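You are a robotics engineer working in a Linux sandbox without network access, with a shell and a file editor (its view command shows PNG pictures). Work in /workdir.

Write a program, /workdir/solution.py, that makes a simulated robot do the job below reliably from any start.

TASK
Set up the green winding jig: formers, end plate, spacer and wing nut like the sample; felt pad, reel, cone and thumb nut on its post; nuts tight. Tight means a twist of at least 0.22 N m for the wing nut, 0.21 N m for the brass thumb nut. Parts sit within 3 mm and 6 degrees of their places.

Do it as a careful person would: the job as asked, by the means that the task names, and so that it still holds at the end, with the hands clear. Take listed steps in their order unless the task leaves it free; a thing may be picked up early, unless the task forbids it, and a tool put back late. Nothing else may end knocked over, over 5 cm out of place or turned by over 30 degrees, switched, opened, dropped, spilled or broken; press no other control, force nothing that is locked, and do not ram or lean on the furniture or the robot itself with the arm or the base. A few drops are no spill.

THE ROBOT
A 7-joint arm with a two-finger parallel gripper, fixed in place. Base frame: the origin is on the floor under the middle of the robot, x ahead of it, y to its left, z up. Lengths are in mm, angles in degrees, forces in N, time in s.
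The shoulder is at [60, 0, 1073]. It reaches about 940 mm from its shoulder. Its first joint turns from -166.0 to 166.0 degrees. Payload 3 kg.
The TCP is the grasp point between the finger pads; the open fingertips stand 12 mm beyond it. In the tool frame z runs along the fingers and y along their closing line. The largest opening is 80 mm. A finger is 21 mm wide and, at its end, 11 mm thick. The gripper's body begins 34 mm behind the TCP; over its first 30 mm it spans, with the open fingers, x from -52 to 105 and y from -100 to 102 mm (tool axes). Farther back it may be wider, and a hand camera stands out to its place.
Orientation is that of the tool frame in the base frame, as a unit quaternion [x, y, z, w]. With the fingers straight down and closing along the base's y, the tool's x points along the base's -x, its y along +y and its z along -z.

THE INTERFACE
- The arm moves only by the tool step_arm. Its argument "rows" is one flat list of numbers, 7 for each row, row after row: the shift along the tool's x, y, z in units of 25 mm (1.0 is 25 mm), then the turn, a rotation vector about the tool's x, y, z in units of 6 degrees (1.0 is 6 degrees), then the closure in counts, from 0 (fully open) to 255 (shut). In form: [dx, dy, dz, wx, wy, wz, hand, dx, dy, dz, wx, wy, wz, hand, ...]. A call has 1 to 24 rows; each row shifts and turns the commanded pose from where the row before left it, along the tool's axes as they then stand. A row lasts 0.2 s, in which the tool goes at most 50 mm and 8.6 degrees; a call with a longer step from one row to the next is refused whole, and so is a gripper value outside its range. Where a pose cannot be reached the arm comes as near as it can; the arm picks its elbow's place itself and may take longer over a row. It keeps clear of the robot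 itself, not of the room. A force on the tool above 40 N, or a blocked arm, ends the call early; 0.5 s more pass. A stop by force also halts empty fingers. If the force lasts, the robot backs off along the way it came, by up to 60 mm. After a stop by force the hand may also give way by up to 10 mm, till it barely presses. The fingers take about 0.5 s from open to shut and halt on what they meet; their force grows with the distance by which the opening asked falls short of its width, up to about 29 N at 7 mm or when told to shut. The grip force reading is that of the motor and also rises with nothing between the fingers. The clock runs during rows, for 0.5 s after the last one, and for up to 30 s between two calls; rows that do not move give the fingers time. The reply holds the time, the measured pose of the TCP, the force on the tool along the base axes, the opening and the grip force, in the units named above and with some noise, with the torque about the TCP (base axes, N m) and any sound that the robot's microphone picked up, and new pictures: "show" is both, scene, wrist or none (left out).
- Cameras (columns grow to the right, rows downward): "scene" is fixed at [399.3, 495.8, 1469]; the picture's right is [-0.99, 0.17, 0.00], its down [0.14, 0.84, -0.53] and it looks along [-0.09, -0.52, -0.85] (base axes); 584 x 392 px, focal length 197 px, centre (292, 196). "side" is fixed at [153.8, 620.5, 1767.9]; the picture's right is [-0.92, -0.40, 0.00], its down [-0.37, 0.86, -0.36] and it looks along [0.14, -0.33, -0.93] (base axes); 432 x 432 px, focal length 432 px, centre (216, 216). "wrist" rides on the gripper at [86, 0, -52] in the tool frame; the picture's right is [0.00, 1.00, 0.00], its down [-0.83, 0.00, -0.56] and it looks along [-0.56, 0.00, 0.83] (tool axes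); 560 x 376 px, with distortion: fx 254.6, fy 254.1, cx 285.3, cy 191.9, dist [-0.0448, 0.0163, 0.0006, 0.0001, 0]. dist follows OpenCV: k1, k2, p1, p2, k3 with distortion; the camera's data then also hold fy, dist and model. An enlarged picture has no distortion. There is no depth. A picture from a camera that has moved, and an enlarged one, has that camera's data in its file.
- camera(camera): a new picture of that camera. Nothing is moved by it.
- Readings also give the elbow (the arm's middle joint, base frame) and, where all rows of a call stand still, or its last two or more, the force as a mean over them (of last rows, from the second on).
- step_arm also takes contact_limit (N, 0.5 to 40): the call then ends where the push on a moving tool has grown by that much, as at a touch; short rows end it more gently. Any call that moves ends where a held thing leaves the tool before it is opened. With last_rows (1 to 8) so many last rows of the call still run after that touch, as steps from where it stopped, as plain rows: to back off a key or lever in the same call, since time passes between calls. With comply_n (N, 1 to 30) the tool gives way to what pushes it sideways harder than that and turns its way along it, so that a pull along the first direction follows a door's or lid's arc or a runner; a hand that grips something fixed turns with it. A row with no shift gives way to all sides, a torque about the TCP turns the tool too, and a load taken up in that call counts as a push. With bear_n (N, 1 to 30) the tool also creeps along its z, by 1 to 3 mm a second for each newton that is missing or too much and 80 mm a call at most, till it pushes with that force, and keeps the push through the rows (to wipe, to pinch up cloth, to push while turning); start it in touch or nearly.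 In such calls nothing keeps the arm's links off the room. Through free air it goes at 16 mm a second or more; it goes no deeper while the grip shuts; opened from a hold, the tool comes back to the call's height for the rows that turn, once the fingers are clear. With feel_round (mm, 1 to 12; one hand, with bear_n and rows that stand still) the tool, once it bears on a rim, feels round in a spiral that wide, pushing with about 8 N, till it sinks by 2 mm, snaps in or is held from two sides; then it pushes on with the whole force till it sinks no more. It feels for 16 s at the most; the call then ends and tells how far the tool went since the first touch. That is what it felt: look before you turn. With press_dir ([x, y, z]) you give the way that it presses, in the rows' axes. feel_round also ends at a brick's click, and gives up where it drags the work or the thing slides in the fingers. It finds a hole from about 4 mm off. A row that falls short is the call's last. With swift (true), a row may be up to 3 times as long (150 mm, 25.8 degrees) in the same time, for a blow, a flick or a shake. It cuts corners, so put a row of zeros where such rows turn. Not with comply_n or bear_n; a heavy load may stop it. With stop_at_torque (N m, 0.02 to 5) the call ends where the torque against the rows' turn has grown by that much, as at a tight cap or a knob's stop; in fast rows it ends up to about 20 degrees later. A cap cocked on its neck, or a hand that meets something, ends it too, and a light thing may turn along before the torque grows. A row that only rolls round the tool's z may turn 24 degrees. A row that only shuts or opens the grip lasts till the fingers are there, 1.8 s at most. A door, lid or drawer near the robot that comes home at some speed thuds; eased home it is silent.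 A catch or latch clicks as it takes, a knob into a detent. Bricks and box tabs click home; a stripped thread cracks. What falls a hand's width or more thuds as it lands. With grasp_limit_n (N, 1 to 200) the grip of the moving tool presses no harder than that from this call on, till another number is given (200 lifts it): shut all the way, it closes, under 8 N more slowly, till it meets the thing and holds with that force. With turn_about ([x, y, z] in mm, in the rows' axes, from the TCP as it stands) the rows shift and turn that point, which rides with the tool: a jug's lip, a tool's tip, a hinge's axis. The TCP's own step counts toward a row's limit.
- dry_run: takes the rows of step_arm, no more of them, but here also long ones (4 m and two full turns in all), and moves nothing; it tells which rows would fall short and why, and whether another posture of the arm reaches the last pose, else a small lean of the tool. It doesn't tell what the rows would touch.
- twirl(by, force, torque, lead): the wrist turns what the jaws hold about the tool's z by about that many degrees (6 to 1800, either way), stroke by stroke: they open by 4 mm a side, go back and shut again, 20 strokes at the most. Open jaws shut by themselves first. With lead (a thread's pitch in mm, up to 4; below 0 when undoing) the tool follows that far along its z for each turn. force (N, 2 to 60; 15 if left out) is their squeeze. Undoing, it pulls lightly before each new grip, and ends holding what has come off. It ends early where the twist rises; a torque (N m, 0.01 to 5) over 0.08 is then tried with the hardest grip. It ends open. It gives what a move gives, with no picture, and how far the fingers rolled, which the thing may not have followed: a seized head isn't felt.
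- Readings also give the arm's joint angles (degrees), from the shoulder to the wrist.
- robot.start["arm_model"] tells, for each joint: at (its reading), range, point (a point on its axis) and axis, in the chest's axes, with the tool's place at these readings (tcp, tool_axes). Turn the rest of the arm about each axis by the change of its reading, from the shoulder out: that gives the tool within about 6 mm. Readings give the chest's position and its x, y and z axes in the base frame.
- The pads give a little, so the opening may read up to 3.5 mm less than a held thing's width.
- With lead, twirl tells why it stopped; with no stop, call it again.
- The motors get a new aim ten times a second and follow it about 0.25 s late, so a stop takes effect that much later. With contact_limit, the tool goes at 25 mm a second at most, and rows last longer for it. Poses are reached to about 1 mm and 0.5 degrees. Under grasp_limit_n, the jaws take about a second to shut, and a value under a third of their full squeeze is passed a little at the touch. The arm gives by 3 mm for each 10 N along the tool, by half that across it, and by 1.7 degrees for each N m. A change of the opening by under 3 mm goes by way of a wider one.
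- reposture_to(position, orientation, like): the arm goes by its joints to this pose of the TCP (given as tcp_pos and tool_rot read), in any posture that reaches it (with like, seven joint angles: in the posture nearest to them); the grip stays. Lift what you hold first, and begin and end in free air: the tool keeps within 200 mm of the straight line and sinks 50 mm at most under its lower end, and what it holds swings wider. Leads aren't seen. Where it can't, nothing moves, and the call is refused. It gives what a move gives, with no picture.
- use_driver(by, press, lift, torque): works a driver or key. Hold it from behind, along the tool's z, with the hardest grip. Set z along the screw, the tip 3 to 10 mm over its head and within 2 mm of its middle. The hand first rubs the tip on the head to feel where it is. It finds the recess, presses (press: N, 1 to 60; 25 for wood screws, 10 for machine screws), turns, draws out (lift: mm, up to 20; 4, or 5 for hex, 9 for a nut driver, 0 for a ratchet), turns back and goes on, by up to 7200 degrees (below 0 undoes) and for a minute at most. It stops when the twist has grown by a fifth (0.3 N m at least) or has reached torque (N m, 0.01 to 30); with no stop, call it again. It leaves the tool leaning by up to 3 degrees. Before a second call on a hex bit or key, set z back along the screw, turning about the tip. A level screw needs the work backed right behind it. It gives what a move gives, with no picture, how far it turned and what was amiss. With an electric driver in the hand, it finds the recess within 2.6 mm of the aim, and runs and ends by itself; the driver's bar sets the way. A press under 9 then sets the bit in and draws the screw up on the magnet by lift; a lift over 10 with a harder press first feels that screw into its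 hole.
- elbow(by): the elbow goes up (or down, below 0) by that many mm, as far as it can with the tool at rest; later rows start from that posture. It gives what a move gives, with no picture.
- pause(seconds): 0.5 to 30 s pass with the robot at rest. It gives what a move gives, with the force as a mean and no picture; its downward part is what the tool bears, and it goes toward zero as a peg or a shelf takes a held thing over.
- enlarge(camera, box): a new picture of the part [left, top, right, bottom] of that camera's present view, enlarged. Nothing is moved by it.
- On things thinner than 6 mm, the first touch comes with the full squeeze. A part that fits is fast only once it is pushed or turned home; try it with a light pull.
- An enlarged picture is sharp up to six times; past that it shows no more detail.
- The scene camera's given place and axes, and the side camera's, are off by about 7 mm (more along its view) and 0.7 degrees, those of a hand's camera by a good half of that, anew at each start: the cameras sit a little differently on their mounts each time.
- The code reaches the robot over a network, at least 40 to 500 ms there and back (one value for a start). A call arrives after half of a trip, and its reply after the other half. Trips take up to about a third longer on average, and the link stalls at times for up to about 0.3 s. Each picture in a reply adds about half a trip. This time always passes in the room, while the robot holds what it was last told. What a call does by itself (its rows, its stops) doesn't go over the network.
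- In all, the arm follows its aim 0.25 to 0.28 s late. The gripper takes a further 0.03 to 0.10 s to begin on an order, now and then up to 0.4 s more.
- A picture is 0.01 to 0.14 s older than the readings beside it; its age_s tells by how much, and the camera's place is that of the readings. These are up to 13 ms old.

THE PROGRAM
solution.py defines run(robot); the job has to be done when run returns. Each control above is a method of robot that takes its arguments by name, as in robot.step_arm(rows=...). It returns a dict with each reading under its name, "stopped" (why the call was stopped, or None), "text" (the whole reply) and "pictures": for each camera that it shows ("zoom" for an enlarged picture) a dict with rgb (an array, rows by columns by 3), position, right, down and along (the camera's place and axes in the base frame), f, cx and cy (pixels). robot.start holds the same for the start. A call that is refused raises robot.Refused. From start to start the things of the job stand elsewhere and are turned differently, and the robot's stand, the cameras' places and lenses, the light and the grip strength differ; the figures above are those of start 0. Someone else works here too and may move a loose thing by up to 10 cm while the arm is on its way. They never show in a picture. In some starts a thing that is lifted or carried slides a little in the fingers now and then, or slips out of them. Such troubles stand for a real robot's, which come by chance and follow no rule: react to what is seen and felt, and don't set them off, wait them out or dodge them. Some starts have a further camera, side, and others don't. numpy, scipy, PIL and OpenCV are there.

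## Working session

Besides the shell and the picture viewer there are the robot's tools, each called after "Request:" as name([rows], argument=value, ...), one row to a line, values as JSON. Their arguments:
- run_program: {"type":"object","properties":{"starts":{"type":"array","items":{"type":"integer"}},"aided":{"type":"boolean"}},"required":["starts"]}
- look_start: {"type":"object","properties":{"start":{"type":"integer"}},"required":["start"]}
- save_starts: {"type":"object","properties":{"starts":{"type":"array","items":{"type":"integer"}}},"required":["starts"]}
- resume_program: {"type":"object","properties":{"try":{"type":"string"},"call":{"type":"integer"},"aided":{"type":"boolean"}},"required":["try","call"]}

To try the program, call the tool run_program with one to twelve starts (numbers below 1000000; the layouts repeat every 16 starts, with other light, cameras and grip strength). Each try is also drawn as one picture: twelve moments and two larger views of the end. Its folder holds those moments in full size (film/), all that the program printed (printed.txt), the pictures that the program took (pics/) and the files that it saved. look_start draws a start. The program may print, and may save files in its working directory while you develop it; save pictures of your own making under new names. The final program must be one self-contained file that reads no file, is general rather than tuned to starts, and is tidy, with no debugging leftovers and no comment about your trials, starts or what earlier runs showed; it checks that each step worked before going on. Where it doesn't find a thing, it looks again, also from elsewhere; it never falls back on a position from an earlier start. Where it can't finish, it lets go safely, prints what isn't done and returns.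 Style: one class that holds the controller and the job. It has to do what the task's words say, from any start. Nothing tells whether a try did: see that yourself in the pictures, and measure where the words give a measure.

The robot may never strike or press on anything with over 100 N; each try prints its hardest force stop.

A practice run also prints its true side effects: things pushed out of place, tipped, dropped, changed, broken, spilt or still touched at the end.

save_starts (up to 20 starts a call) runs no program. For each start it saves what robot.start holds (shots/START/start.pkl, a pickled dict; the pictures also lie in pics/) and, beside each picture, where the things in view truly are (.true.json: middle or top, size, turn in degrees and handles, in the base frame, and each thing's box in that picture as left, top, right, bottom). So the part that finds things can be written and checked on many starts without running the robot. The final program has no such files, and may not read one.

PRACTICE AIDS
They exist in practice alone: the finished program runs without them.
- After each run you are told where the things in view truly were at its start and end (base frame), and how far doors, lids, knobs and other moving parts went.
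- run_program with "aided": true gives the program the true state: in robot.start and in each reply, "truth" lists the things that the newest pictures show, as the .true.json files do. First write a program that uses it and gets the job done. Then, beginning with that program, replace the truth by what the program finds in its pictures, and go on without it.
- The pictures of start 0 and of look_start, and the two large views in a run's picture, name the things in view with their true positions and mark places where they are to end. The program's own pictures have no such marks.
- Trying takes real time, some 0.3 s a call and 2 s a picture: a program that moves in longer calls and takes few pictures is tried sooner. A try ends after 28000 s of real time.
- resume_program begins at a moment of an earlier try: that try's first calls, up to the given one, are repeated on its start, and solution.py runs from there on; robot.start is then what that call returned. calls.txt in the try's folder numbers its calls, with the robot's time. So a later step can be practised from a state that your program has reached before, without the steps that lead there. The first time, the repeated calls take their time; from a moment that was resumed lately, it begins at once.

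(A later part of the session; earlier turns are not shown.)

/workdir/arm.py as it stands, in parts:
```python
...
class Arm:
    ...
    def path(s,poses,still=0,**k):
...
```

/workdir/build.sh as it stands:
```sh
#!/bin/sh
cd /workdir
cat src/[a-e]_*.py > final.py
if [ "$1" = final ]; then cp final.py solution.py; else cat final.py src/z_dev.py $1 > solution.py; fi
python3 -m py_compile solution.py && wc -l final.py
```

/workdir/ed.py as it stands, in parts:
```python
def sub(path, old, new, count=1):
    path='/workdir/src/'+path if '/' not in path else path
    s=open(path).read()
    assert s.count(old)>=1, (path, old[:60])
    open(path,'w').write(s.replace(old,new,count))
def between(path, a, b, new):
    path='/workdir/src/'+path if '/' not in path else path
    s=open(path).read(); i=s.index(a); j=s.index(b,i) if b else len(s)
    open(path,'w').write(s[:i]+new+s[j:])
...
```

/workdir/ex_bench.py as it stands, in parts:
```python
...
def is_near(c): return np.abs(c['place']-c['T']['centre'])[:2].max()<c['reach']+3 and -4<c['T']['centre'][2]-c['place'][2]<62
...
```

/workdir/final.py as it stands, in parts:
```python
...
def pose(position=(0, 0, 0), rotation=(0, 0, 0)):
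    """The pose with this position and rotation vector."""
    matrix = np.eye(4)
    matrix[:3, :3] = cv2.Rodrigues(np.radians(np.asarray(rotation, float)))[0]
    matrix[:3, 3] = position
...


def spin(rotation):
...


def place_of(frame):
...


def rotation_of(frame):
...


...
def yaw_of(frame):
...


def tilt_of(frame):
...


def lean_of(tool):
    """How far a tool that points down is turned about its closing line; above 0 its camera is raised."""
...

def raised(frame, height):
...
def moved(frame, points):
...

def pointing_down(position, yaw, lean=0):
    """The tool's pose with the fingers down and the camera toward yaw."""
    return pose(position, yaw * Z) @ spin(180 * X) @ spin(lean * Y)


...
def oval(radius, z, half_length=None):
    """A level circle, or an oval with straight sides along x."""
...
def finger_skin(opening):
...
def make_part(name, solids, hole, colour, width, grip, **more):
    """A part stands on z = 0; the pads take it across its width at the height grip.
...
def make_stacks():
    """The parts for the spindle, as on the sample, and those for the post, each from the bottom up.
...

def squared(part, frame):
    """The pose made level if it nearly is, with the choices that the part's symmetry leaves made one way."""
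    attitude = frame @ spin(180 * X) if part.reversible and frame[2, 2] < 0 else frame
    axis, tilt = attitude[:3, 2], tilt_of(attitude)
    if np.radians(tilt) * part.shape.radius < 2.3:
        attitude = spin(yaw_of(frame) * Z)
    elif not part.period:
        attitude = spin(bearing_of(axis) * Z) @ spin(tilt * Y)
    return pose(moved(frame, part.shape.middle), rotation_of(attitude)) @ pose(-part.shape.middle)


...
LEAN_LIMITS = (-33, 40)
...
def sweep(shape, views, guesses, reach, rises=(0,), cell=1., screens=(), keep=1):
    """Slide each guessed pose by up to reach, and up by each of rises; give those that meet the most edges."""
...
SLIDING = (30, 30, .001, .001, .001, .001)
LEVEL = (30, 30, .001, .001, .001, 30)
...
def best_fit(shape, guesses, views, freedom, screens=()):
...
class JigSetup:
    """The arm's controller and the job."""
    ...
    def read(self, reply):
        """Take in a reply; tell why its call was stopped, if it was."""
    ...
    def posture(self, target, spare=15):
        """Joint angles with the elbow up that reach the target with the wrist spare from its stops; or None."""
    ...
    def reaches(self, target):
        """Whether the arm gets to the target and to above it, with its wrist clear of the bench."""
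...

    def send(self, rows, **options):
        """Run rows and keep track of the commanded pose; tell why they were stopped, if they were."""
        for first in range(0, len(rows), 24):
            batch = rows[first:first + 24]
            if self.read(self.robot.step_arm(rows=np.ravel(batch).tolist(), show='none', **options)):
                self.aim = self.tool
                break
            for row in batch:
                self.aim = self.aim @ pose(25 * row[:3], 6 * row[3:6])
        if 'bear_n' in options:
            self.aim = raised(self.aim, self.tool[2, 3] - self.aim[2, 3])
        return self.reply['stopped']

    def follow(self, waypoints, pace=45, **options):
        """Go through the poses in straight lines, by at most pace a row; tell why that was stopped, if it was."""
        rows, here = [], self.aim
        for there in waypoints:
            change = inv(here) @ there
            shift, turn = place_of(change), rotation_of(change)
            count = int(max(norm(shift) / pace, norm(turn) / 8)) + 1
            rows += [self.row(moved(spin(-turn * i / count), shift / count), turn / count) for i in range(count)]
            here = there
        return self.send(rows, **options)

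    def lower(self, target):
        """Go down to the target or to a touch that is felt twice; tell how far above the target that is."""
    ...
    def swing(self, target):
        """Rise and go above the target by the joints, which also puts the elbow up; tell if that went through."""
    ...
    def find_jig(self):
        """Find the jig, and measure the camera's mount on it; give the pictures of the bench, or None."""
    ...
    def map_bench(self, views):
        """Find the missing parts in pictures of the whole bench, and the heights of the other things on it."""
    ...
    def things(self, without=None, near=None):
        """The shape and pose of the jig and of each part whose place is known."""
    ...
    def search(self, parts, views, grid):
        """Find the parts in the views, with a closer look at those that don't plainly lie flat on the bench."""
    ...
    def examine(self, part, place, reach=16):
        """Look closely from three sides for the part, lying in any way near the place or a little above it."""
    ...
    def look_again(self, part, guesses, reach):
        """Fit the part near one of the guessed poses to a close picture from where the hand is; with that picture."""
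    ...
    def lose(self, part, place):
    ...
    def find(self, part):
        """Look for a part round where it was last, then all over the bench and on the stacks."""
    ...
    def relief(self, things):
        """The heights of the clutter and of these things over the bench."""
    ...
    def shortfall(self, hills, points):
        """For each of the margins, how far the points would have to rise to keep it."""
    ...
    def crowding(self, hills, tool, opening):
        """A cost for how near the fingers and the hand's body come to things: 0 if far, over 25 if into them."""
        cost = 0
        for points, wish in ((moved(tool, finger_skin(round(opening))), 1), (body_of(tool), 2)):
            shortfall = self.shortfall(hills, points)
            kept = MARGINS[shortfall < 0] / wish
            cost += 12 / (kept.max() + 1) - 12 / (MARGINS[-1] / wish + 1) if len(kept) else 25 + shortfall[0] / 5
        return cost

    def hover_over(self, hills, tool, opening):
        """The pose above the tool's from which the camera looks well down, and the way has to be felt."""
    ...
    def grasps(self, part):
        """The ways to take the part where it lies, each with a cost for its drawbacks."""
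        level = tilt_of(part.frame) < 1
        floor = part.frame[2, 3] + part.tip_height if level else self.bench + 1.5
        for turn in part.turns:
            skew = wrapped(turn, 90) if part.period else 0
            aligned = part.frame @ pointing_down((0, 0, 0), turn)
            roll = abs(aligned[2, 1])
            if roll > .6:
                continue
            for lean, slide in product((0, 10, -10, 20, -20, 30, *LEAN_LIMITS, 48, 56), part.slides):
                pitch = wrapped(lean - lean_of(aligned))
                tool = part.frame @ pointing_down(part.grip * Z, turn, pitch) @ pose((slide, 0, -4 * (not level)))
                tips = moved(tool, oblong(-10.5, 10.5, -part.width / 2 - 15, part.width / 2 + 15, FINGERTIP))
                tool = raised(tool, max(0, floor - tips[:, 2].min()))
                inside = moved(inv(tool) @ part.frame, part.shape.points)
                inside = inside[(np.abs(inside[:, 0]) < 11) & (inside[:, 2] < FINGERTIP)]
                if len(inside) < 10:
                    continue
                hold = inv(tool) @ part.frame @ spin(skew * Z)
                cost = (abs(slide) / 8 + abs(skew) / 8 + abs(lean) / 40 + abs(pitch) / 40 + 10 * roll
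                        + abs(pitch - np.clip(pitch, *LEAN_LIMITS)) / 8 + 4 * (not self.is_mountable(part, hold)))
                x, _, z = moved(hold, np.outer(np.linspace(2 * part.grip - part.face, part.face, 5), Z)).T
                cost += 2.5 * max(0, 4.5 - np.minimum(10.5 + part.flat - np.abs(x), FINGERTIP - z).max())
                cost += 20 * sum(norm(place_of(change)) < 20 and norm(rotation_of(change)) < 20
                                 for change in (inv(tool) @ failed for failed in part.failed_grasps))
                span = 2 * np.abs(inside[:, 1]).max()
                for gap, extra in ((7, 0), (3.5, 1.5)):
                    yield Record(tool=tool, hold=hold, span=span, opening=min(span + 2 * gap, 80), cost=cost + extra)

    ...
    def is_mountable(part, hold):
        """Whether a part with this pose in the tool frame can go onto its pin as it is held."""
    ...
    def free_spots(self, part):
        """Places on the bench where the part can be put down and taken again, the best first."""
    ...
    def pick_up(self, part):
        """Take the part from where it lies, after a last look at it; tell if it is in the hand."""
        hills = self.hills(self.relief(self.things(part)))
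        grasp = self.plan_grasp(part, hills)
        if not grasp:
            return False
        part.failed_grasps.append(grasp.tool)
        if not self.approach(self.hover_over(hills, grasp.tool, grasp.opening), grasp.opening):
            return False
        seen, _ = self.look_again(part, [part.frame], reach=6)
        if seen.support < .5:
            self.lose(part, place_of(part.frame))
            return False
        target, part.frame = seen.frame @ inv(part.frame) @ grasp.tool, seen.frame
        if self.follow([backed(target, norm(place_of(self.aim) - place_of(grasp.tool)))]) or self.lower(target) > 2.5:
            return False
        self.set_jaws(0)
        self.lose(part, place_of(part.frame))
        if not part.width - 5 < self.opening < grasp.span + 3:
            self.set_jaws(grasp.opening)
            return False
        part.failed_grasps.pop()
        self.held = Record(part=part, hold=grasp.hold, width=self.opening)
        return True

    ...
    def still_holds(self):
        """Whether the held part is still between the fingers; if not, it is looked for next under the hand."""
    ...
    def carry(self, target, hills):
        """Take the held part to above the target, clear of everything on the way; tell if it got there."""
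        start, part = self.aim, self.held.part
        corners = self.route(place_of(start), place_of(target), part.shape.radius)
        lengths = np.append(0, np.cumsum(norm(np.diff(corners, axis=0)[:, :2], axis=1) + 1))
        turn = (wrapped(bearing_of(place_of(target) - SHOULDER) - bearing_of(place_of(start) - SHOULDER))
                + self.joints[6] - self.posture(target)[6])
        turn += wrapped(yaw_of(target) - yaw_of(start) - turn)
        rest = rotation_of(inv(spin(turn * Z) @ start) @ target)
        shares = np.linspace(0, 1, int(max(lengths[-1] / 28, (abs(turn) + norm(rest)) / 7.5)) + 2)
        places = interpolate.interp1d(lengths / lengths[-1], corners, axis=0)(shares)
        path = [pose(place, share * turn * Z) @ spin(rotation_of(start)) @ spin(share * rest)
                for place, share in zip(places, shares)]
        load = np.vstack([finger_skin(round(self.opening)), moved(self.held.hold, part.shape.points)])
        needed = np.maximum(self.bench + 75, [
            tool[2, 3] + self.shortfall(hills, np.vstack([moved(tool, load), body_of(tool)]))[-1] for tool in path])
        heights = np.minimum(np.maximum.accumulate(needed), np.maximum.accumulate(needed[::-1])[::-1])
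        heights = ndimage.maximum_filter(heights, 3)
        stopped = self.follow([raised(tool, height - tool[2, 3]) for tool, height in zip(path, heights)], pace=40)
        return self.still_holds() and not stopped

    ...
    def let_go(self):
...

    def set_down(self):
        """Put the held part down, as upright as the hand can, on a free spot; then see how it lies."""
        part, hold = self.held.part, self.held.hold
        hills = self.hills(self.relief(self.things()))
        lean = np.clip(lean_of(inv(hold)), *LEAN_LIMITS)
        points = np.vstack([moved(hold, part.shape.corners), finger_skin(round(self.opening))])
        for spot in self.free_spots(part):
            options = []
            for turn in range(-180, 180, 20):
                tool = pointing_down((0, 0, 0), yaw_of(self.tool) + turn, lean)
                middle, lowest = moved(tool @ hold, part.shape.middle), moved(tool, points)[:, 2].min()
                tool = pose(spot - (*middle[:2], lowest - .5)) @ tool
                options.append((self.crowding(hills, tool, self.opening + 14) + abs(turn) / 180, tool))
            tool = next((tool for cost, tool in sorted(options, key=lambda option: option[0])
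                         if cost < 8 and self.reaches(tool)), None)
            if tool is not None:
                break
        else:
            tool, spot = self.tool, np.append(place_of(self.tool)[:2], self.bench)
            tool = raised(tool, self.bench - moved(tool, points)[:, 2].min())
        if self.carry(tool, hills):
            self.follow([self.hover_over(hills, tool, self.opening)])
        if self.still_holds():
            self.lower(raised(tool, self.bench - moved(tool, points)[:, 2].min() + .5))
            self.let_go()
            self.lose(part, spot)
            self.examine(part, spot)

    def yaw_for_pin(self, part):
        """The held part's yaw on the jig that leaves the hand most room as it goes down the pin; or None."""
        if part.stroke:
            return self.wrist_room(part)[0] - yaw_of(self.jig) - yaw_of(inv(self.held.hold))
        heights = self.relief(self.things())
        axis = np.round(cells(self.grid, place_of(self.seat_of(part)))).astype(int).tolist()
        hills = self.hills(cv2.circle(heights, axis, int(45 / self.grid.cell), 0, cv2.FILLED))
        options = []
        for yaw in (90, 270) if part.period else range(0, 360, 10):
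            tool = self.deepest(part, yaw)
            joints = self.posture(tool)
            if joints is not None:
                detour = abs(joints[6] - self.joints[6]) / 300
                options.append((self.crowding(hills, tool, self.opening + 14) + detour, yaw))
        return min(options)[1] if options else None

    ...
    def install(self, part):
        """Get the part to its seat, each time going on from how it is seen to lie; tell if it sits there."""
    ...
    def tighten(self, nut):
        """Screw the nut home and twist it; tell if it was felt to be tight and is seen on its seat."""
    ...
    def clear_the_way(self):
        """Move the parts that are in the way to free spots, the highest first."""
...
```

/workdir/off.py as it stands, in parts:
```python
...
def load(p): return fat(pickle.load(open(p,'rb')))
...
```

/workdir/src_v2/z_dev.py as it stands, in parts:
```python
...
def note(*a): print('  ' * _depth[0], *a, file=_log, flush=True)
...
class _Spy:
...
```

```bash
cd /workdir && for p in "83 18[0-9]" "94 16[2-6]" "94 26[2-7]"; do set -- $p; echo == $1; grep -A1 "#$2 " runs/034_start$1/log.txt | grep -v "^--" | sed 's/^ *//; s/ Tz.* q / /' | cut -c1-260; done
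```

```text
== 83
#180 step 9 {'contact_limit': 4} t296 <410.3 497.3 921.1 y-135.1 t0.2> F [0.2, -0.2, -0.3] [39, 22, 17, 114, -9, 46, 16] stopped in row 3: the force on the tool changed by as much as was aske 
STOPTEXT stopped in row 3: the force on the tool changed by as much as was asked; the commanded pose now lies on the row's line, as far along as the tool got
#181 step 8 {'contact_limit': 4} t298 <408.9 497.2 891.0 y-134.6 t0.3> F [-0.9, -0.6, -0.1] [39, 25, 17, 115, -10, 42, 16] stopped in row 8: the force on the tool changed by as much as was aske 
STOPTEXT stopped in row 8: the force on the tool changed by as much as was asked; the commanded pose now lies on the row's line, as far along as the tool got
#182 step 4 {'bear_n': 8, 'feel_round': 3} t316 <409.3 497.2 885.3 y-135.1 t0.5> F [10.2, 6.5, 7.2] [39, 25, 16, 115, -11, 41, 17]  
err [0.4, 0.0, 0.0] [0.1, -0.5, -0.5]
#183 step 1  t317 <409.3 497.3 885.2 y-135.5 t0.1> F [8.3, 6.7, 3.9] [39, 25, 16, 115, -10, 42, 17]  
err [-0.4, -0.5, -1.1] [0.0, -0.1, -0.5]
#184 step 1  t318 <409.3 497.3 885.0 y-135.3 t0.1> F [-0.3, -0.2, -0.1] [39, 25, 16, 114, -10, 42, 17]  
err [-0.4, -0.5, -1.3] [0.0, -0.1, -0.4]
#185 step 4  t320 <404.6 495.0 927.3 y-135.3 t0.1> F [0.3, -0.4, -0.5] [38, 20, 18, 115, -8, 46, 16]  
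err [-5.1, -2.8, -5.0] [0.0, -0.1, -0.4]
#187 step 3  t322 <405.3 495.2 999.7 y-135.4 t0.3> F [0.4, 0.3, 0.5] [37, 14, 19, 111, -6, 55, 14]  
err [-4.4, -2.6, -5.6] [-0.3, 0.0, -0.5]
#188 repo 0  t324 <743.2 352.2 1005.1 y-144.4 t0.4> F [-0.1, 0.4, 0.8] [27, 48, 1, 57, 0, 76, -8]  
err [0.2, -0.3, -0.2] [0.3, 0.3, 0.0]
#189 step 1  t325 <742.8 352.5 1004.7 y-144.4 t0.3> F [0.1, 0.6, -0.3] [27, 47, 1, 58, 0, 75, -8]  
err [-0.2, 0.0, -0.6] [0.3, -0.1, 0.0]
== 94
#162 step 1  t338 <639.0 -444.6 1005.0 y158.2 t0.1> F [0.9, 0.3, -0.5] [-38, 37, 1, 75, -1, 68, -15]  
err [0.0, 0.1, -0.0] [-0.1, 0.0, -0.2]
#163 step 5  t340 <641.3 -446.1 823.8 y158.2 t0.1> F [-0.2, -1.4, 0.4] [-38, 50, 0, 79, 0, 50, -16]  
err [2.3, -1.4, 4.3] [-0.1, 0.0, -0.2]
#165 step 1  t343 <639.2 -446.6 822.8 y157.7 t0.1> F [0.1, -0.6, -0.7] [-38, 50, 0, 80, 0, 50, -15]  
err [1.3, -1.2, 3.3] [-0.1, 0.0, 0.2]
#166 step 10 {'contact_limit': 4} t346 <637.5 -444.3 773.4 y157.7 t0.1> F [0.7, 0.1, 0.5] [-38, 55, 0, 79, 0, 46, -15]  
err [-0.4, 1.1, -0.1] [-0.1, 0.0, 0.2]
== 94
#262 step 5 {'contact_limit': 4} t540 <482.6 -421.7 823.6 y-110.0 t0.0> F [-0.8, -2.5, -1.8] [-37, 30, -8, 117, 7, 34, -120] stopped in row 5: the force on the tool changed by as much as was aske 
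STOPTEXT stopped in row 5: the force on the tool changed by as much as was asked; the commanded pose now lies on the row's line, as far along as the tool got
#263 step 1  t541 <483.5 -421.1 824.6 y-110.0 t0.0> F [0.5, 0.0, -0.7] [-37, 30, -8, 117, 7, 34, -119]  
err [0.9, 0.6, 1.0] [0.0, 0.0, 0.0]
#264 step 4  t543 <482.8 -421.2 870.8 y-110.0 t0.0> F [0.2, 0.3, -0.5] [-37, 24, -8, 117, 5, 39, -118]  
err [0.2, 0.5, 1.2] [0.0, 0.0, 0.0]
#266 step 4  t548 <482.0 -420.7 1009.8 y-110.0 t0.2> F [-0.5, -0.3, -0.4] [-36, 12, -9, 113, 2, 56, -116]  
err [-0.6, 1.0, 4.8] [-0.2, 0.0, -0.0]
#267 repo 0  t552 <297.9 -755.9 1004.7 y104.5 t0.2> F [0.4, -0.5, -0.1] [-71, 60, -6, 34, 5, 86, 2]  
err [-0.2, -0.1, -0.3] [0.0, -0.2, -0.3]
```

```bash
cd /workdir && cat > rv.py <<'EOF'
# upright against overturned in pick-up pictures
exec(open('/workdir/job.py').read())
import re,collections
P={p.name:p for s in make_stacks() for p in s}
R=collections.defaultdict(list)
for d in sys.argv[1:]:
    ctx=None
    for l in open(d+'/log.txt'):
        w=l.split()
        if len(w)>1 and w[0]=='>' and w[1] in('pick_up','look_at_pin'): ctx=(w[1],' '.join(w[2:]))
        if len(w)>1 and w[0]=='<' and w[1]=='look_again' and not P[ctx[1]].reversible and (ctx[0]=='pick_up' or 'nut' in ctx[1] or 'cone' in ctx[1]):
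            m=re.search(r'frame=<(\S+) (\S+) (\S+) y(\S+) t(\S+)> support=(\S+) .*view(\d+)',l); x,y,z,yaw,t,s,n=map(float,m.groups())
            if t>0 or s<.4: continue
            part=P[ctx[1]]; v=load('%s/v%03d.pkl'%(d,n))['view']; f=pose((x,y,z),yaw*Z); mid=pose(part.shape.middle)
            out=[]
            for g in (f,f@mid@spin(180*X)@inv(mid)):
                out.append(best_fit(part.shape,sweep(part.shape,[v],[g],6,cell=.8),[v],LEVEL if part.period else SLIDING))
            R[ctx[0],ctx[1].split()[-1] if 'former' in ctx[1] else ctx[1]].append((out[1].evidence/out[0].evidence,out[0].support,out[1].support,d.split('start')[1]+':%d'%n))
for k in sorted(R):
    v=sorted(R[k])[::-1]; print(k,len(v),' '.join('%.2f[%.2f %.2f %s]'%x for x in v[:6]))
EOF
python3 rv.py runs/034_start* runs/030_start*
```

```text
('look_at_pin', 'cone') 16 0.67[0.77 0.56 82:86] 0.58[0.84 0.56 86:59] 0.57[0.77 0.53 40:71] 0.55[0.80 0.54 44:80] 0.54[0.79 0.53 38:81] 0.52[0.78 0.52 95:133]
('look_at_pin', 'thumb nut') 51 4.42[0.48 0.73 95:140] 2.85[0.56 0.76 95:138] 2.23[0.60 0.74 95:139] 2.07[0.63 0.74 95:136] 0.67[0.53 0.43 33:83] 0.33[0.71 0.43 33:84]
('look_at_pin', 'wing nut') 45 1.24[0.57 0.67 33:66] 0.38[0.86 0.56 82:64] 0.37[0.83 0.56 81:56] 0.36[0.85 0.55 44:67] 0.36[0.86 0.55 82:65] 0.36[0.83 0.54 95:123]
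('pick_up', 'cone') 23 0.34[0.95 0.50 37:70] 0.33[0.96 0.50 90:63] 0.33[0.94 0.49 43:79] 0.33[0.84 0.47 95:131] 0.32[0.93 0.49 35:200] 0.32[0.93 0.49 83:83]
('pick_up', 'former') 71 0.14[0.83 0.45 83:47] 0.12[0.84 0.44 37:46] 0.12[0.84 0.44 82:44] 0.11[0.83 0.43 38:44] 0.11[0.83 0.43 95:88] 0.10[0.82 0.42 44:26]
('pick_up', 'thumb nut') 27 2.17[0.63 0.77 95:134] 0.20[0.92 0.43 83:86] 0.19[0.87 0.42 82:31] 0.09[0.91 0.39 82:87] 0.07[0.88 0.38 38:31] 0.06[0.93 0.37 44:81]
('pick_up', 'wing nut') 27 0.74[0.81 0.73 44:55] 0.73[0.83 0.73 44:60] 0.44[0.84 0.58 44:64] 0.34[0.85 0.53 37:55] 0.32[0.89 0.54 86:47] 0.28[0.86 0.50 35:70]
```

```bash
cd /workdir && cat ed.py && cat > tmp/e1.py <<'EOF'
from ed import *
between(C,'''    def send(self, rows, **options):''','''    def follow(''','''    def send(self, rows, **options):
        """Run rows and keep track of the commanded pose; tell why they ended early, if they did."""
        for first in range(0, len(rows), 24):
            batch = rows[first:first + 24]
            stopped = self.read(self.robot.step_arm(rows=np.ravel(batch).tolist(), show='none', **options))
            for row in batch:
                self.aim = self.aim @ pose(25 * row[:3], 6 * row[3:6])
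            if 'bear_n' in options:
                self.aim = raised(self.aim, self.tool[2, 3] - self.aim[2, 3])
            if stopped or not is_near(self.tool, self.aim, 12, 7):
                self.aim = self.tool
                return stopped or 'the arm fell short'
        return None

''')
sub(A,'''def pointing_down(''','''def is_near(frame, other, distance, angle):
    change = inv(frame) @ other
    return norm(place_of(change)) < distance and norm(rotation_of(change)) < angle


def pointing_down(''')
sub(D,'''                cost += 20 * sum(norm(place_of(change)) < 20 and norm(rotation_of(change)) < 20
                                 for change in (inv(tool) @ failed for failed in part.failed_grasps))
''','''                cost += 20 * sum(is_near(tool, failed, 20, 20) for failed in part.failed_grasps)
''')
sub(A,'''def squared(part, frame):''','''def overturned(part, frame):
    return frame @ pose(part.shape.middle, 180 * X) @ pose(-part.shape.middle)


def squared(part, frame):''')
sub(E,'''        seen, _ = self.look_again(part, [part.frame], reach=6)
        if seen.support < .5:
''','''        guesses = [part.frame] if part.reversible else [part.frame, overturned(part, part.frame)]
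        seen, _ = self.look_again(part, guesses, reach=6)
        if seen.support < .5 or not is_near(seen.frame, part.frame, 15, 45):
''')
sub(E,'''        stopped = self.follow([raised(tool, height - tool[2, 3]) for tool, height in zip(path, heights)], pace=40)
''','''        path = [raised(tool, height - tool[2, 3]) for tool, height in zip(path, heights)]
        stopped = any(self.posture(tool, spare=0) is None for tool in path) or self.follow(path, pace=40)
        if stopped and self.still_holds():
            stopped = not self.swing(target) or self.follow(path[-1:])
''')
between(E,'''    def set_down(self):''','''    def yaw_for_pin(''','''    def landing(self, load, hills):
        """The tool's pose that stands the held part, as upright as the hand can, on a free spot; or None."""
        part, hold = self.held.part, self.held.hold
        lean = np.clip(lean_of(inv(hold)), *LEAN_LIMITS)
        for spot in self.free_spots(part):
            options = []
            for turn in range(-180, 180, 20):
                tool = pointing_down((0, 0, 0), yaw_of(self.tool) + turn, lean)
                middle, lowest = moved(tool @ hold, part.shape.middle), moved(tool, load)[:, 2].min()
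                tool = pose(spot - (*middle[:2], lowest - .5)) @ tool
                options.append((self.crowding(hills, tool, self.opening + 14) + abs(turn) / 180, tool))
            for cost, tool in sorted(options, key=lambda option: option[0]):
                if cost < 8 and self.reaches(tool):
                    return tool
        return None

    def set_down(self):
        """Put the held part down on a free spot, or else under the hand; then see how it lies."""
        part, hold = self.held.part, self.held.hold
        hills = self.hills(self.relief(self.things()))
        load = np.vstack([moved(hold, part.shape.corners), finger_skin(round(self.opening))])
        tool = self.landing(load, hills)
        if tool is None or not self.carry(tool, hills) or self.follow([self.hover_over(hills, tool, self.opening)]):
            tool = self.aim
        if self.still_holds():
            self.lower(raised(tool, self.bench - moved(tool, load)[:, 2].min() + .5))
            self.let_go()
            self.lose(part, np.append(moved(self.tool @ hold, part.shape.middle)[:2], self.bench))
            self.examine(part, part.last_place)

''')
EOF
PYTHONPATH=. python3 tmp/e1.py; ls runs/034_start95/state*; cat > xres.py <<'EOF'

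import glob as _glob
def run(robot):
    job = JigSetup(_Spy(robot))
    state = _pickle.load(open(STATE, 'rb'))
    for k in 'chain chest tool joints opening aim'.split(): state.pop(k)
    state['chain'] = job.chain
    vars(job).update(state); job.aim = job.tool
    try: STEPS(job)
    except Exception: note(_tb.format_exc()); print(_tb.format_exc()[-600:])
    note('END real %.0f cpu %.0f' % (_time.time() - _t0, _time.process_time()))
EOF
cat > tmp/r1.py <<'EOF'
STATE='/workdir/runs/034_start95/state_thumb_nut_460.pkl'
def STEPS(job):
    nut = job.parts[-1]
    print(job.install(nut), job.tighten(nut))
EOF
./build.sh "xres.py tmp/r1.py"; python3 vv.py 030_33:65 66 67
```

```text
def sub(path, old, new, count=1):
    path='/workdir/src/'+path if '/' not in path else path
    s=open(path).read()
    assert s.count(old)>=1, (path, old[:60])
    open(path,'w').write(s.replace(old,new,count))
def between(path, a, b, new):
    path='/workdir/src/'+path if '/' not in path else path
    s=open(path).read(); i=s.index(a); j=s.index(b,i) if b else len(s)
    open(path,'w').write(s[:i]+new+s[j:])
A,B,C,D,E,Z='a_geometry.py b_pictures.py c_arm.py d_find.py e_handle.py z_dev.py'.split()
runs/034_start95/state_cone_445.pkl
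runs/034_start95/state_end_plate_248.pkl
runs/034_start95/state_felt_pad_415.pkl
runs/034_start95/state_large_former_203.pkl
runs/034_start95/state_largest_former_188.pkl
runs/034_start95/state_reel_430.pkl
runs/034_start95/state_small_former_218.pkl
runs/034_start95/state_smallest_former_233.pkl
runs/034_start95/state_spacer_309.pkl
runs/034_start95/state_thumb_nut_460.pkl
runs/034_start95/state_thumb_nut_507.pkl
runs/034_start95/state_thumb_nut_557.pkl
runs/034_start95/state_thumb_nut_607.pkl
runs/034_start95/state_wing_nut_343.pkl
runs/034_start95/state_wing_nut_476.pkl
runs/034_start95/state_wing_nut_507.pkl
1419 final.py
```

Request:
resume_program(try="034_start95", call=460)

```text
start 95: the program ran to its end; ended at 894 s after 4 calls; force stops 2, the hardest at 40 N; side effects: none; picture: runs/035_start95/film.png
truly, at the start (base frame, mm): largest former middle [620.0, -292.0, 767.0], turned -96.0 degrees; large former middle [569.0, -76.0, 767.0], turned -17.0 degrees; small former middle [782.0, -142.0, 767.0], turned -133.0 degrees; smallest former middle [632.0, -198.0, 767.0], turned -91.0 degrees; end plate middle [787.0, -25.0, 765.0], turned -61.0 degrees; aluminium spacer middle [726.0, 153.0, 768.0], turned 101.0 degrees; red felt pad middle [588.0, -430.0, 764.0], turned 3.0 degrees; copper reel middle [727.0, -360.0, 782.0], turned -91.0 degrees; black cone middle [588.0, 151.0, 780.0], turned 6.0 degrees; wing nut middle [726.0, -461.0, 768.0], turned -159.0 degrees; brass thumb nut middle [681.0, 230.0, 772.0], turned 126.0 degrees
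truly, at the end (base frame, mm): largest former middle [621.0, -279.0, 767.0], turned -95.0 degrees; large former middle [640.0, 162.0, 820.0], turned 90.0 degrees; small former middle [786.0, -204.0, 767.0], turned -138.0 degrees; smallest former middle [640.0, 162.0, 835.0], turned -90.0 degrees; end plate middle [788.0, -25.0, 765.0], turned -61.0 degrees; aluminium spacer middle [640.0, 162.0, 888.0], turned 124.0 degrees; red felt pad middle [640.0, 43.0, 784.0], turned 38.0 degrees; copper reel middle [640.0, 41.0, 810.0], turned -11.0 degrees; black cone middle [640.0, 42.0, 834.0], turned -120.0 degrees; wing nut middle [640.0, 162.0, 908.0], turned -164.0 degrees; brass thumb nut middle [763.0, 110.0, 767.0], turned 102.0 degrees; parts tray middle [900.0, 200.0, 772.0], turned 90.0 degrees; cone holder middle [640.0, 270.0, 768.0], turned 0.0 degrees; plastic tub middle [950.0, -10.0, 803.0], turned 90.0 degrees; sample former set middle [690.0, 365.0, 823.0], turned -90.0 degrees; slot insulating paper middle [1100.0, 188.0, 760.0]
.py", line 1463, in g
    try: r = fn(*a, **k)
             ~~^^^^^^^^^
  File "solution.py", line 920, in look_again
    views = [self.picture(middles.mean(0), part.shape.radius + 12 + np.ptp(middles[:, 2]) / 3)]
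             ~~~~~~~~~~~~^^^^^^^^^^^^^^^^^^^^^^^^^^^^^^^^^^^^^^^^^^^^^^^^^^^^^^^^^^^^^^^^^^^^^
  File "solution.py", line 1478, in _pic
    v = _picture(self, *a, **k); _count[0] += 1; v.n = _count[0]; _white[0] = self.white
  File "solution.py", line 759, in picture
    whole = self.robot.start['pictures']['wrist']
            ~~~~~~~~~~~~~~~~~~~~~~~~~~~~^^^^^^^^^
KeyError: 'wrist'
```

View /workdir/tmp/vv.png

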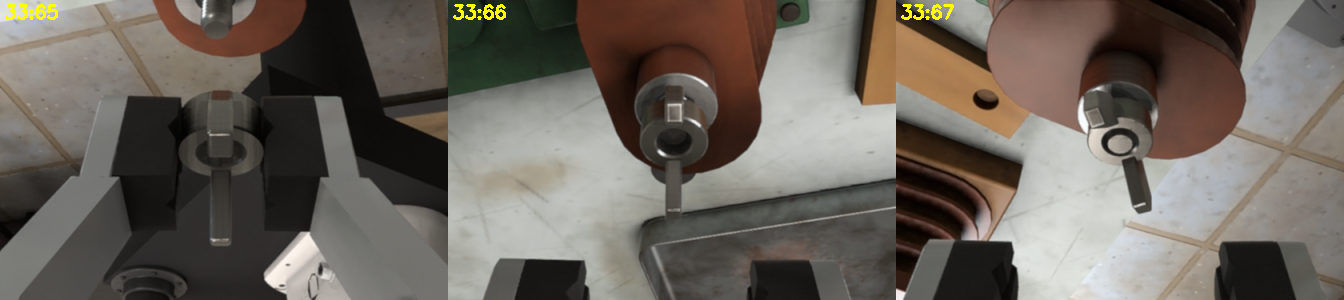

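```bash
cd /workdir && cat > xflip.py <<'EOF'

def _mirror(part):
    H = part.shape.corners[:, 2].max()
    solids = [tuple((ring * (1, 1, -1) + (0, 0, H)) for ring in solid[::-1]) for solid in part.shape.solids[::-1]]
    return make_part(part.name + ' mirror', solids, oval(5, 0), part.colour, part.width, H - part.grip, pin=part.pin, seat=part.seat, tip_height=1.5)
def _upright(job, part):
    for n in range(7):
        if part.frame is None and not job.find(part): return 'lost after %d' % n
        if tilt_of(part.frame) < 1: return 'up after %d' % n
        if job.pick_up(part): job.set_down()
    return 'failed'
def run(robot):
    job = JigSetup(_Spy(robot))
    try:
        job.map_bench(job.find_jig()); job.clear_the_way()
        for i in (10, 9):
            part = job.parts[i]; twin = _mirror(part)
            twin.frame = overturned(part, part.frame); job.parts[i] = twin
            a = _upright(job, twin); job.parts[i] = part
            part.frame = None if twin.frame is None else overturned(twin, twin.frame); part.last_place = twin.last_place
            print(part.name, 'over:', a, 'back:', _upright(job, part))
    except Exception: note(_tb.format_exc()); print(_tb.format_exc()[-600:])
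    note('END real %.0f cpu %.0f' % (_time.time() - _t0, _time.process_time()))
EOF
./build.sh xflip.py
```

```text
1419 final.py
```

Request:
run_program(starts=[95,81,92,94], aided=true)

```text
start 95: the program ran to its end; ended at 755 s after 347 calls; force stops 0; side effects: none; picture: runs/036_start95/film.png
truly, at the start (base frame, mm): largest former middle [620.0, -292.0, 767.0], turned -96.0 degrees; large former middle [569.0, -76.0, 767.0], turned -17.0 degrees; small former middle [782.0, -142.0, 767.0], turned -133.0 degrees; smallest former middle [632.0, -198.0, 767.0], turned -91.0 degrees; end plate middle [787.0, -25.0, 765.0], turned -61.0 degrees; aluminium spacer middle [726.0, 153.0, 768.0], turned 101.0 degrees; red felt pad middle [588.0, -430.0, 764.0], turned 3.0 degrees; copper reel middle [727.0, -360.0, 782.0], turned -91.0 degrees; black cone middle [588.0, 151.0, 780.0], turned 6.0 degrees; wing nut middle [726.0, -461.0, 768.0], turned -159.0 degrees; brass thumb nut middle [681.0, 230.0, 772.0], turned 126.0 degrees
truly, at the end (base frame, mm): largest former middle [620.0, -292.0, 767.0], turned -96.0 degrees; large former middle [569.0, -76.0, 767.0], turned -17.0 degrees; small former middle [782.0, -142.0, 767.0], turned -133.0 degrees; smallest former middle [632.0, -198.0, 767.0], turned -91.0 degrees; end plate middle [787.0, -25.0, 765.0], turned -61.0 degrees; aluminium spacer middle [726.0, 153.0, 768.0], turned 101.0 degrees; red felt pad middle [588.0, -430.0, 764.0], turned 3.0 degrees; copper reel middle [727.0, -360.0, 782.0], turned -91.0 degrees; black cone middle [677.0, -121.0, 768.0], turned 174.0 degrees; wing nut middle [726.0, -461.0, 768.0], turned -159.0 degrees; brass thumb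 nut middle [718.0, -186.0, 767.0], turned 48.0 degrees; cone holder middle [640.0, 270.0, 768.0], turned 0.0 degrees
thumb nut over: failed back: up after 1
cone over: up after 2 back: up after 2

start 81: the program ran to its end; ended at 873 s after 384 calls; force stops 0; side effects: none; picture: runs/036_start81/film.png
truly, at the start (base frame, mm): largest former middle [677.0, 255.0, 767.0], turned 21.0 degrees; large former middle [523.0, 203.0, 767.0], turned 152.0 degrees; small former middle [863.0, 11.0, 767.0], turned -29.0 degrees; smallest former middle [643.0, 92.0, 767.0], turned -144.0 degrees; end plate middle [561.0, 391.0, 765.0], turned 55.0 degrees; aluminium spacer middle [715.0, 36.0, 768.0], turned -93.0 degrees; red felt pad middle [774.0, -64.0, 764.0], turned -4.0 degrees; copper reel middle [729.0, 142.0, 782.0], turned -55.0 degrees; black cone middle [489.0, 461.0, 768.0], turned 13.0 degrees; wing nut middle [555.0, 306.0, 768.0], turned 103.0 degrees; brass thumb nut middle [408.0, 540.0, 767.0], turned 96.0 degrees; cone holder middle [340.0, 506.0, 768.0], turned 37.0 degrees; sample former set middle [265.0, 569.0, 823.0], turned -45.0 degrees
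truly, at the end (base frame, mm): largest former middle [677.0, 255.0, 767.0], turned 21.0 degrees; large former middle [523.0, 203.0, 767.0], turned 152.0 degrees; small former middle [863.0, 11.0, 767.0], turned -29.0 degrees; smallest former middle [643.0, 92.0, 767.0], turned -144.0 degrees; end plate middle [561.0, 391.0, 765.0], turned 55.0 degrees; aluminium spacer middle [715.0, 36.0, 768.0], turned -93.0 degrees; red felt pad middle [774.0, -64.0, 764.0], turned -4.0 degrees; copper reel middle [729.0, 142.0, 782.0], turned -55.0 degrees; black cone middle [601.0, 235.0, 768.0], turned -117.0 degrees; wing nut middle [555.0, 306.0, 768.0], turned 103.0 degrees; brass thumb nut middle [614.0, 347.0, 767.0], turned 56.0 degrees; cone holder middle [340.0, 506.0, 768.0], turned 37.0 degrees; plastic tub middle [716.0, 489.0, 803.0], turned 136.0 degrees
thumb nut over: failed back: up after 0
cone over: up after 3 back: failed

start 92: the program ran to its end; ended at 598 s after 313 calls; force stops 0; side effects: none; picture: runs/036_start92/film.png
truly, at the start (base frame, mm): largest former middle [427.0, 576.0, 767.0], turned -4.0 degrees; large former middle [316.0, 739.0, 767.0], turned -48.0 degrees; small former middle [532.0, 659.0, 767.0], turned -3.0 degrees; smallest former middle [306.0, 577.0, 767.0], turned -6.0 degrees; end plate middle [199.0, 743.0, 765.0], turned 175.0 degrees; aluminium spacer middle [185.0, 662.0, 768.0], turned -155.0 degrees; red felt pad middle [445.0, 691.0, 764.0], turned 119.0 degrees; copper reel middle [602.0, 535.0, 782.0], turned 12.0 degrees; black cone middle [140.0, 515.0, 768.0], turned 124.0 degrees; wing nut middle [523.0, 532.0, 768.0], turned 132.0 degrees; brass thumb nut middle [80.0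, 692.0, 767.0], turned 51.0 degrees; cone holder middle [-120.0, 590.0, 768.0], turned 90.0 degrees; sample former set middle [-215.0, 640.0, 823.0], turned 0.0 degrees
truly, at the end (base frame, mm): largest former middle [427.0, 576.0, 767.0], turned -4.0 degrees; large former middle [316.0, 739.0, 767.0], turned -48.0 degrees; small former middle [532.0, 659.0, 767.0], turned -3.0 degrees; smallest former middle [306.0, 577.0, 767.0], turned -6.0 degrees; end plate middle [199.0, 743.0, 765.0], turned 175.0 degrees; aluminium spacer middle [185.0, 662.0, 768.0], turned -155.0 degrees; red felt pad middle [445.0, 691.0, 764.0], turned 119.0 degrees; copper reel middle [602.0, 535.0, 782.0], turned 12.0 degrees; black cone middle [353.0, 655.0, 768.0], turned -43.0 degrees; wing nut middle [523.0, 532.0, 768.0], turned 132.0 degrees; brass thumb nut middle [252.0, 655.0, 767.0], turned -132.0 degrees; oil can middle [540.0, 805.0, 853.0], turned -160.0 degrees; plastic tub middle [160.0, 900.0, 803.0], turned 180.0 degrees
thumb nut over: failed back: up after 1
cone over: up after 2 back: up after 3

start 94: the program ran to its end; ended at 1077 s after 458 calls; force stops 0; side effects: none; picture: runs/036_start94/film.png
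truly, at the start (base frame, mm): largest former middle [239.0, -636.0, 767.0], turned -134.0 degrees; large former middle [418.0, -482.0, 767.0], turned 103.0 degrees; small former middle [154.0, -716.0, 767.0], turned -89.0 degrees; smallest former middle [355.0, -575.0, 767.0], turned -132.0 degrees; end plate middle [626.0, -440.0, 765.0], turned 68.0 degrees; aluminium spacer middle [268.0, -553.0, 768.0], turned -53.0 degrees; red felt pad middle [530.0, -518.0, 764.0], turned 5.0 degrees; copper reel middle [300.0, -762.0, 782.0], turned -134.0 degrees; black cone middle [469.0, -327.0, 768.0], turned -38.0 degrees; wing nut middle [459.0, -596.0, 768.0], turned 88.0 degrees; brass thumb nut middle [650.0, -437.0, 777.0], turned -128.0 degrees
truly, at the end (base frame, mm): largest former middle [239.0, -636.0, 767.0], turned -134.0 degrees; large former middle [418.0, -482.0, 767.0], turned 103.0 degrees; small former middle [154.0, -716.0, 767.0], turned -89.0 degrees; smallest former middle [356.0, -574.0, 767.0], turned -132.0 degrees; end plate middle [627.0, -440.0, 765.0], turned 68.0 degrees; aluminium spacer middle [268.0, -553.0, 768.0], turned -53.0 degrees; red felt pad middle [530.0, -518.0, 764.0], turned 5.0 degrees; copper reel middle [300.0, -762.0, 782.0], turned -134.0 degrees; black cone middle [306.0, -595.0, 768.0], turned 170.0 degrees; wing nut middle [459.0, -596.0, 768.0], turned 88.0 degrees; brass thumb nut middle [440.0, -569.0, 767.0], turned -156.0 degrees
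thumb nut over: failed back: up after 0
cone over: up after 5 back: failed
```

```bash
cd /workdir && cat > fl.py <<'EOF'
import re,sys
for d in sys.argv[1:]:
    print('==',d); on=False; o=''
    for l in open(d+'/log.txt'):
        s=l.strip(); w=s.split()
        if s.startswith('< clear_the_way'): on=True
        if not on or not w: continue
        if s.startswith('> pick_up'): print(o); o=' '.join(w[2:])[:18]
        if s.startswith('< plan_grasp') and 'tool' in s: m=re.search(r'tool=<\S+ \S+ (\S+) y\S+ t(\S+)> hold=<(\S+ \S+ \S+) y\S+ t(\S+)>.*cost=([\d.]+)',s); o+=' plan z%s lean%s hold %s t%s c%s'%m.groups()
        if s.startswith('< look_again'): m=re.search(r'frame=<\S+ \S+ (\S+) y\S+ t(\S+)> support=(\S+).*view(\d+)',s); o+=' | seen z%s t%s s%s v%s'%m.groups()
        if s.startswith('< pick_up'): o+=' '+w[2]
        if s.startswith('< landing'): o+=' land '+' '.join(w[4:7:2])
        if s.startswith('< lower') : o+=' low'+w[2]
        if 'left the tool' in s and w[0]=='STOPTEXT': o+=' DROP'
        if s.startswith('< examine '): o+=' x' if w[2]=='True' else ' X'
    print(o)
EOF
python3 fl.py runs/036_start{81,94,92}
```

```text
== runs/036_start81

thumb nut mirror plan z776.0 lean20.0 hold 5.8 0.0 4.6 t20.0 c31.51 | seen z773.7 t0.0 s0.89 v31 low8.55 False
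thumb nut mirror plan z773.7 lean0.0 hold -6.0 -0.0 0.0 t0.0 c31.95 | seen z773.7 t0.0 s0.93 v32 low-0.58 True land 776.0 t33.0> low-0.46 x
thumb nut mirror plan z777.9 lean40.0 hold -4.1 0.0 1.8 t40.4 c24.07 | seen z773.9 t1.6 s0.91 v36 low-0.55 True land 776.0 t33.0> low0.04 x
thumb nut mirror plan z777.2 lean40.0 hold -3.7 -0.0 1.4 t40.7 c23.78 | seen z773.8 t0.8 s0.88 v40 low0.08 True land 776.0 t33.0> low0.64 x
thumb nut mirror plan z777.2 lean40.0 hold -0.2 -0.0 4.3 t40.8 c23.03 | seen z773.8 t0.8 s0.92 v44 low0.97 True land 780.0 t33.0> low1.01 x
thumb nut mirror plan z776.8 lean30.0 hold 0.2 0.0 3.7 t30.6 c24.26 | seen z773.8 t0.6 s0.86 v48 low-0.32 True land 780.4 t33.0> low0.53 x
thumb nut mirror plan z778.0 lean40.0 hold -4.2 -0.0 1.8 t40.0 c24.16 | seen z773.9 t1.7 s0.89 v52 low-0.31 True land 776.0 t33.0> low0.54 x
cone mirror plan z776.0 lean20.0 hold -1.2 0.0 0.8 t20.0 c26.02 | seen z775.7 t0.0 s0.94 v56 low-0.45 True land 778.7 t40.0> low-0.57 x
cone mirror plan z777.1 lean40.0 hold 3.6 0.0 4.4 t77.0 c22.43 | seen z776.1 t37.0 s0.94 v60 low-0.02 True land 779.0 t33.0> low-0.37 x
cone mirror plan z780.6 lean40.0 hold -2.2 0.0 7.2 t130.1 c11.13 | seen z773.7 t89.9 s0.86 v64 low-0.01 True land 776.0 t33.0> low-0.26 x
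cone plan z776.8 lean30.0 hold 1.2 0.0 2.0 t30.0 c24.36 | seen z775.7 t0.0 s0.89 v68 low-0.02 True land 782.3 t33.0> low0.23 x
cone plan z777.3 lean30.0 hold 1.1 -0.2 2.2 t30.3 c24.50 | seen z775.9 t1.1 s0.89 v72 low-0.24 True land 782.4 t33.0> low0.30 x
cone plan z777.0 lean30.0 hold 1.1 0.0 2.1 t30.1 c24.40 | seen z775.7 t0.3 s0.84 v76 low-0.36 True land 782.3 t33.0> low-0.50 x
cone plan z777.2 lean30.0 hold 1.1 -0.1 2.2 t30.5 c24.43 | seen z775.9 t0.9 s0.90 v80 low-0.32 True land 782.4 t33.0> low0.03 x
cone plan z776.6 lean20.0 hold -1.0 0.1 1.0 t19.7 c24.95 | seen z775.9 t1.0 s0.90 v84 low-0.45 True land 781.8 t40.0> low-0.64 X x
cone plan z777.6 lean40.0 hold 0.9 -0.1 2.9 t39.8 c24.12 | seen z775.9 t0.9 s0.90 v95 low0.33 True land 781.2 t33.0> low0.65 x
cone plan z780.6 lean40.0 hold 2.4 -0.0 11.1 t129.9 c11.16 | seen z773.7 t90.1 s0.92 v99 low0.49 True land 776.0 t33.0> low0.54 x
== runs/036_start94

thumb nut mirror plan z777.5 lean40.0 hold -0.2 -0.0 4.3 t40.0 c24.40 | seen z774.1 t0.0 s0.92 v39 low1.25 True land 780.4 t33.0> low-0.34 X x
thumb nut mirror plan z777.4 lean30.0 hold 4.6 -0.0 6.4 t30.3 c25.12 | seen z774.2 t0.4 s0.82 v50 low0.20 True land 785.5 t33.0> low0.40 x
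thumb nut mirror plan z778.2 lean40.0 hold -0.6 -0.1 4.6 t39.3 c24.23 | seen z774.3 t1.4 s0.88 v54 low0.21 True land 780.6 t33.0> low0.01 x
thumb nut mirror plan z777.5 lean30.0 hold 0.3 -0.0 3.8 t31.5 c24.20 | seen z774.3 t1.6 s0.83 v58 low-0.26 True land 780.9 t33.0> low-0.09 x
thumb nut mirror plan z776.5 lean20.0 hold -0.5 -0.0 2.7 t20.2 c24.72 | seen z774.1 t0.2 s0.92 v62 low-0.20 True land 780.2 t40.0> low-0.65 x
thumb nut mirror plan z777.4 lean30.0 hold 0.1 0.0 3.8 t30.2 c24.39 | seen z774.2 t0.4 s0.82 v66 low-0.12 True land 780.9 t33.0> low-0.24 x
thumb nut mirror plan z776.5 lean20.0 hold -0.6 -0.0 2.6 t21.2 c24.55 | seen z774.3 t1.2 s0.92 v70 low-1.37 True land 780.0 t40.0> low-1.34 x
cone mirror plan z777.2 lean30.0 hold 1.2 0.0 2.0 t30.0 c26.44 | seen z776.1 t0.0 s0.96 v74 low-0.35 True land 779.9 t33.0> low-0.52 x
cone mirror plan z777.3 lean30.0 hold 1.2 0.0 2.0 t30.2 c25.13 | seen z776.1 t0.2 s0.98 v78 low0.13 True land 780.0 t33.0> low0.22 x
cone mirror plan z777.3 lean30.0 hold 5.7 0.0 4.6 t30.1 c25.89 | seen z776.1 t0.1 s0.99 v82 low0.34 True land 784.6 t33.0> low-0.41 x
cone mirror plan z781.6 lean31.2 hold 1.8 -0.9 6.8 t66.1 c24.08 | seen z776.5 t37.1 s0.94 v86 low0.02 True land 781.2 t33.0> low0.84 x
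cone mirror plan z780.8 lean33.0 hold 1.8 0.0 6.7 t122.4 c14.33 | seen z774.2 t90.6 s0.90 v90 low-0.88 True land 776.5 t40.0> low1.35 x
cone plan z777.2 lean30.0 hold 1.2 0.0 2.0 t30.0 c26.44 | seen z776.1 t0.0 s0.91 v94 low-0.45 True land 782.7 t33.0> low1.70 x
cone plan z777.4 lean30.0 hold 1.4 0.0 2.0 t31.2 c25.03 | seen z776.4 t1.2 s0.84 v98 low0.09 True land 782.7 t33.0> low0.83 x
cone plan z777.4 lean30.0 hold 1.4 0.0 2.0 t31.1 c25.04 | seen z776.4 t1.2 s0.85 v102 low0.30 True land 782.7 t33.0> low-0.37 x
cone plan z777.4 lean30.0 hold 1.4 0.0 2.0 t31.0 c25.05 | seen z776.4 t1.0 s0.84 v106 low0.52 True land 782.7 t33.0> low-0.07 x
cone plan z777.5 lean30.0 hold 1.3 0.1 2.1 t31.0 c25.10 | seen z776.4 t1.2 s0.85 v110 low1.05 True land 782.7 t33.0> low0.37 x
cone plan z777.4 lean30.0 hold 1.4 0.0 2.0 t31.0 c25.05 | seen z776.3 t1.0 s0.85 v114 low-0.18 True land 782.7 t33.0> low0.12 x
cone plan z777.6 lean30.0 hold 1.2 0.1 2.2 t30.7 c25.17 | seen z776.4 t1.0 s0.72 v118 low-0.02 True land 782.7 t33.0> low0.98 x
== runs/036_start92

thumb nut mirror plan z776.6 lean20.0 hold -0.5 -0.0 2.7 t20.0 c24.73 | seen z774.2 t0.0 s0.87 v29 low-0.61 True land 780.3 t40.0> low-0.89 x
thumb nut mirror plan z777.7 lean33.0 hold 0.0 -0.0 4.1 t33.1 c23.16 | seen z774.3 t0.4 s0.88 v33 low-0.11 True land 780.2 t40.0> low0.01 x
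thumb nut mirror plan z780.7 lean40.4 hold -1.5 -0.7 6.0 t41.6 c23.89 | seen z775.1 t6.1 s0.89 v37 low0.23 True land 781.2 t33.0> low0.85 x
thumb nut mirror plan z777.5 lean33.0 hold -0.2 0.0 3.9 t34.0 c22.96 | seen z774.4 t1.0 s0.86 v41 low-0.03 True land 780.0 t40.0> low0.37 x
thumb nut mirror plan z777.7 lean40.0 hold -0.2 0.0 4.2 t39.4 c23.20 | seen z774.3 t0.6 s0.94 v45 low-0.79 True land 780.5 t33.0> low0.29 x
thumb nut mirror plan z777.8 lean33.0 hold -0.0 -0.0 4.1 t34.0 c23.06 | seen z774.4 t1.1 s0.88 v49 low-0.12 True land 780.2 t40.0> low0.23 x
thumb nut mirror plan z778.0 lean40.0 hold -0.4 -0.1 4.4 t38.8 c22.96 | seen z774.4 t1.4 s0.95 v53 low-0.54 True land 780.7 t33.0> low0.74 x
thumb nut plan z774.4 lean0.0 hold -0.2 0.0 14.0 t1.1 c4.47 | seen z760.4 t1.1 s0.88 v57 low-0.31 True land 774.7 t1.1> low0.15 x
cone mirror plan z777.2 lean124.0 hold 1.1 0.0 3.3 t56.0 c21.11 | seen z776.2 t0.0 s0.98 v61 low-0.16 True land 778.3 t33.0> low0.79 X x
cone mirror plan z781.2 lean40.0 hold -2.2 0.0 7.2 t129.9 c10.37 | seen z774.3 t90.1 s0.90 v72 low0.53 True land 776.5 t33.0> low0.27 x
cone plan z777.7 lean40.0 hold 1.0 -0.0 2.8 t40.0 c23.11 | seen z776.2 t0.0 s0.84 v76 low0.41 True land 781.7 t33.0> low0.01 x
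cone plan z778.0 lean20.0 hold 10.3 0.0 7.8 t110.3 c11.27 | seen z774.2 t89.7 s0.87 v80 low-0.03 True land 776.5 t33.0> low-0.33 x
cone plan z776.8 lean10.0 hold 5.2 -0.0 13.7 t28.5 c5.41 | seen z764.3 t38.5 s0.87 v84 low0.69 True land 776.3 t28.5> low0.60 x
```

```bash
cd /workdir && cat > tmp/e2.py <<'EOF'
from ed import *
sub(D,'''                cost = (abs(slide) / 8 + abs(skew) / 8 + abs(lean) / 40 + abs(pitch) / 40 + 10 * roll
                        + abs(pitch - np.clip(pitch, *LEAN_LIMITS)) / 8 + 4 * (not self.is_mountable(part, hold)))
''','''                tilt_left = abs(pitch - np.clip(pitch, *LEAN_LIMITS))
                cost = (abs(slide) / 8 + abs(skew) / 8 + abs(lean) / 40 + abs(pitch) / 40 + 10 * roll
                        + np.interp(tilt_left, (0, 95, 115), (0, 12, 27)) + 4 * (not self.is_mountable(part, hold)))
''')
sub(D,'0 if far, over 25 if into them','0 if far, over 35 if into them')
sub(D,'else 25 + shortfall[0] / 5','else 35 + shortfall[0] / 5')
EOF
PYTHONPATH=. python3 tmp/e2.py; ./build.sh xflip.py
```

```text
1420 final.py
```

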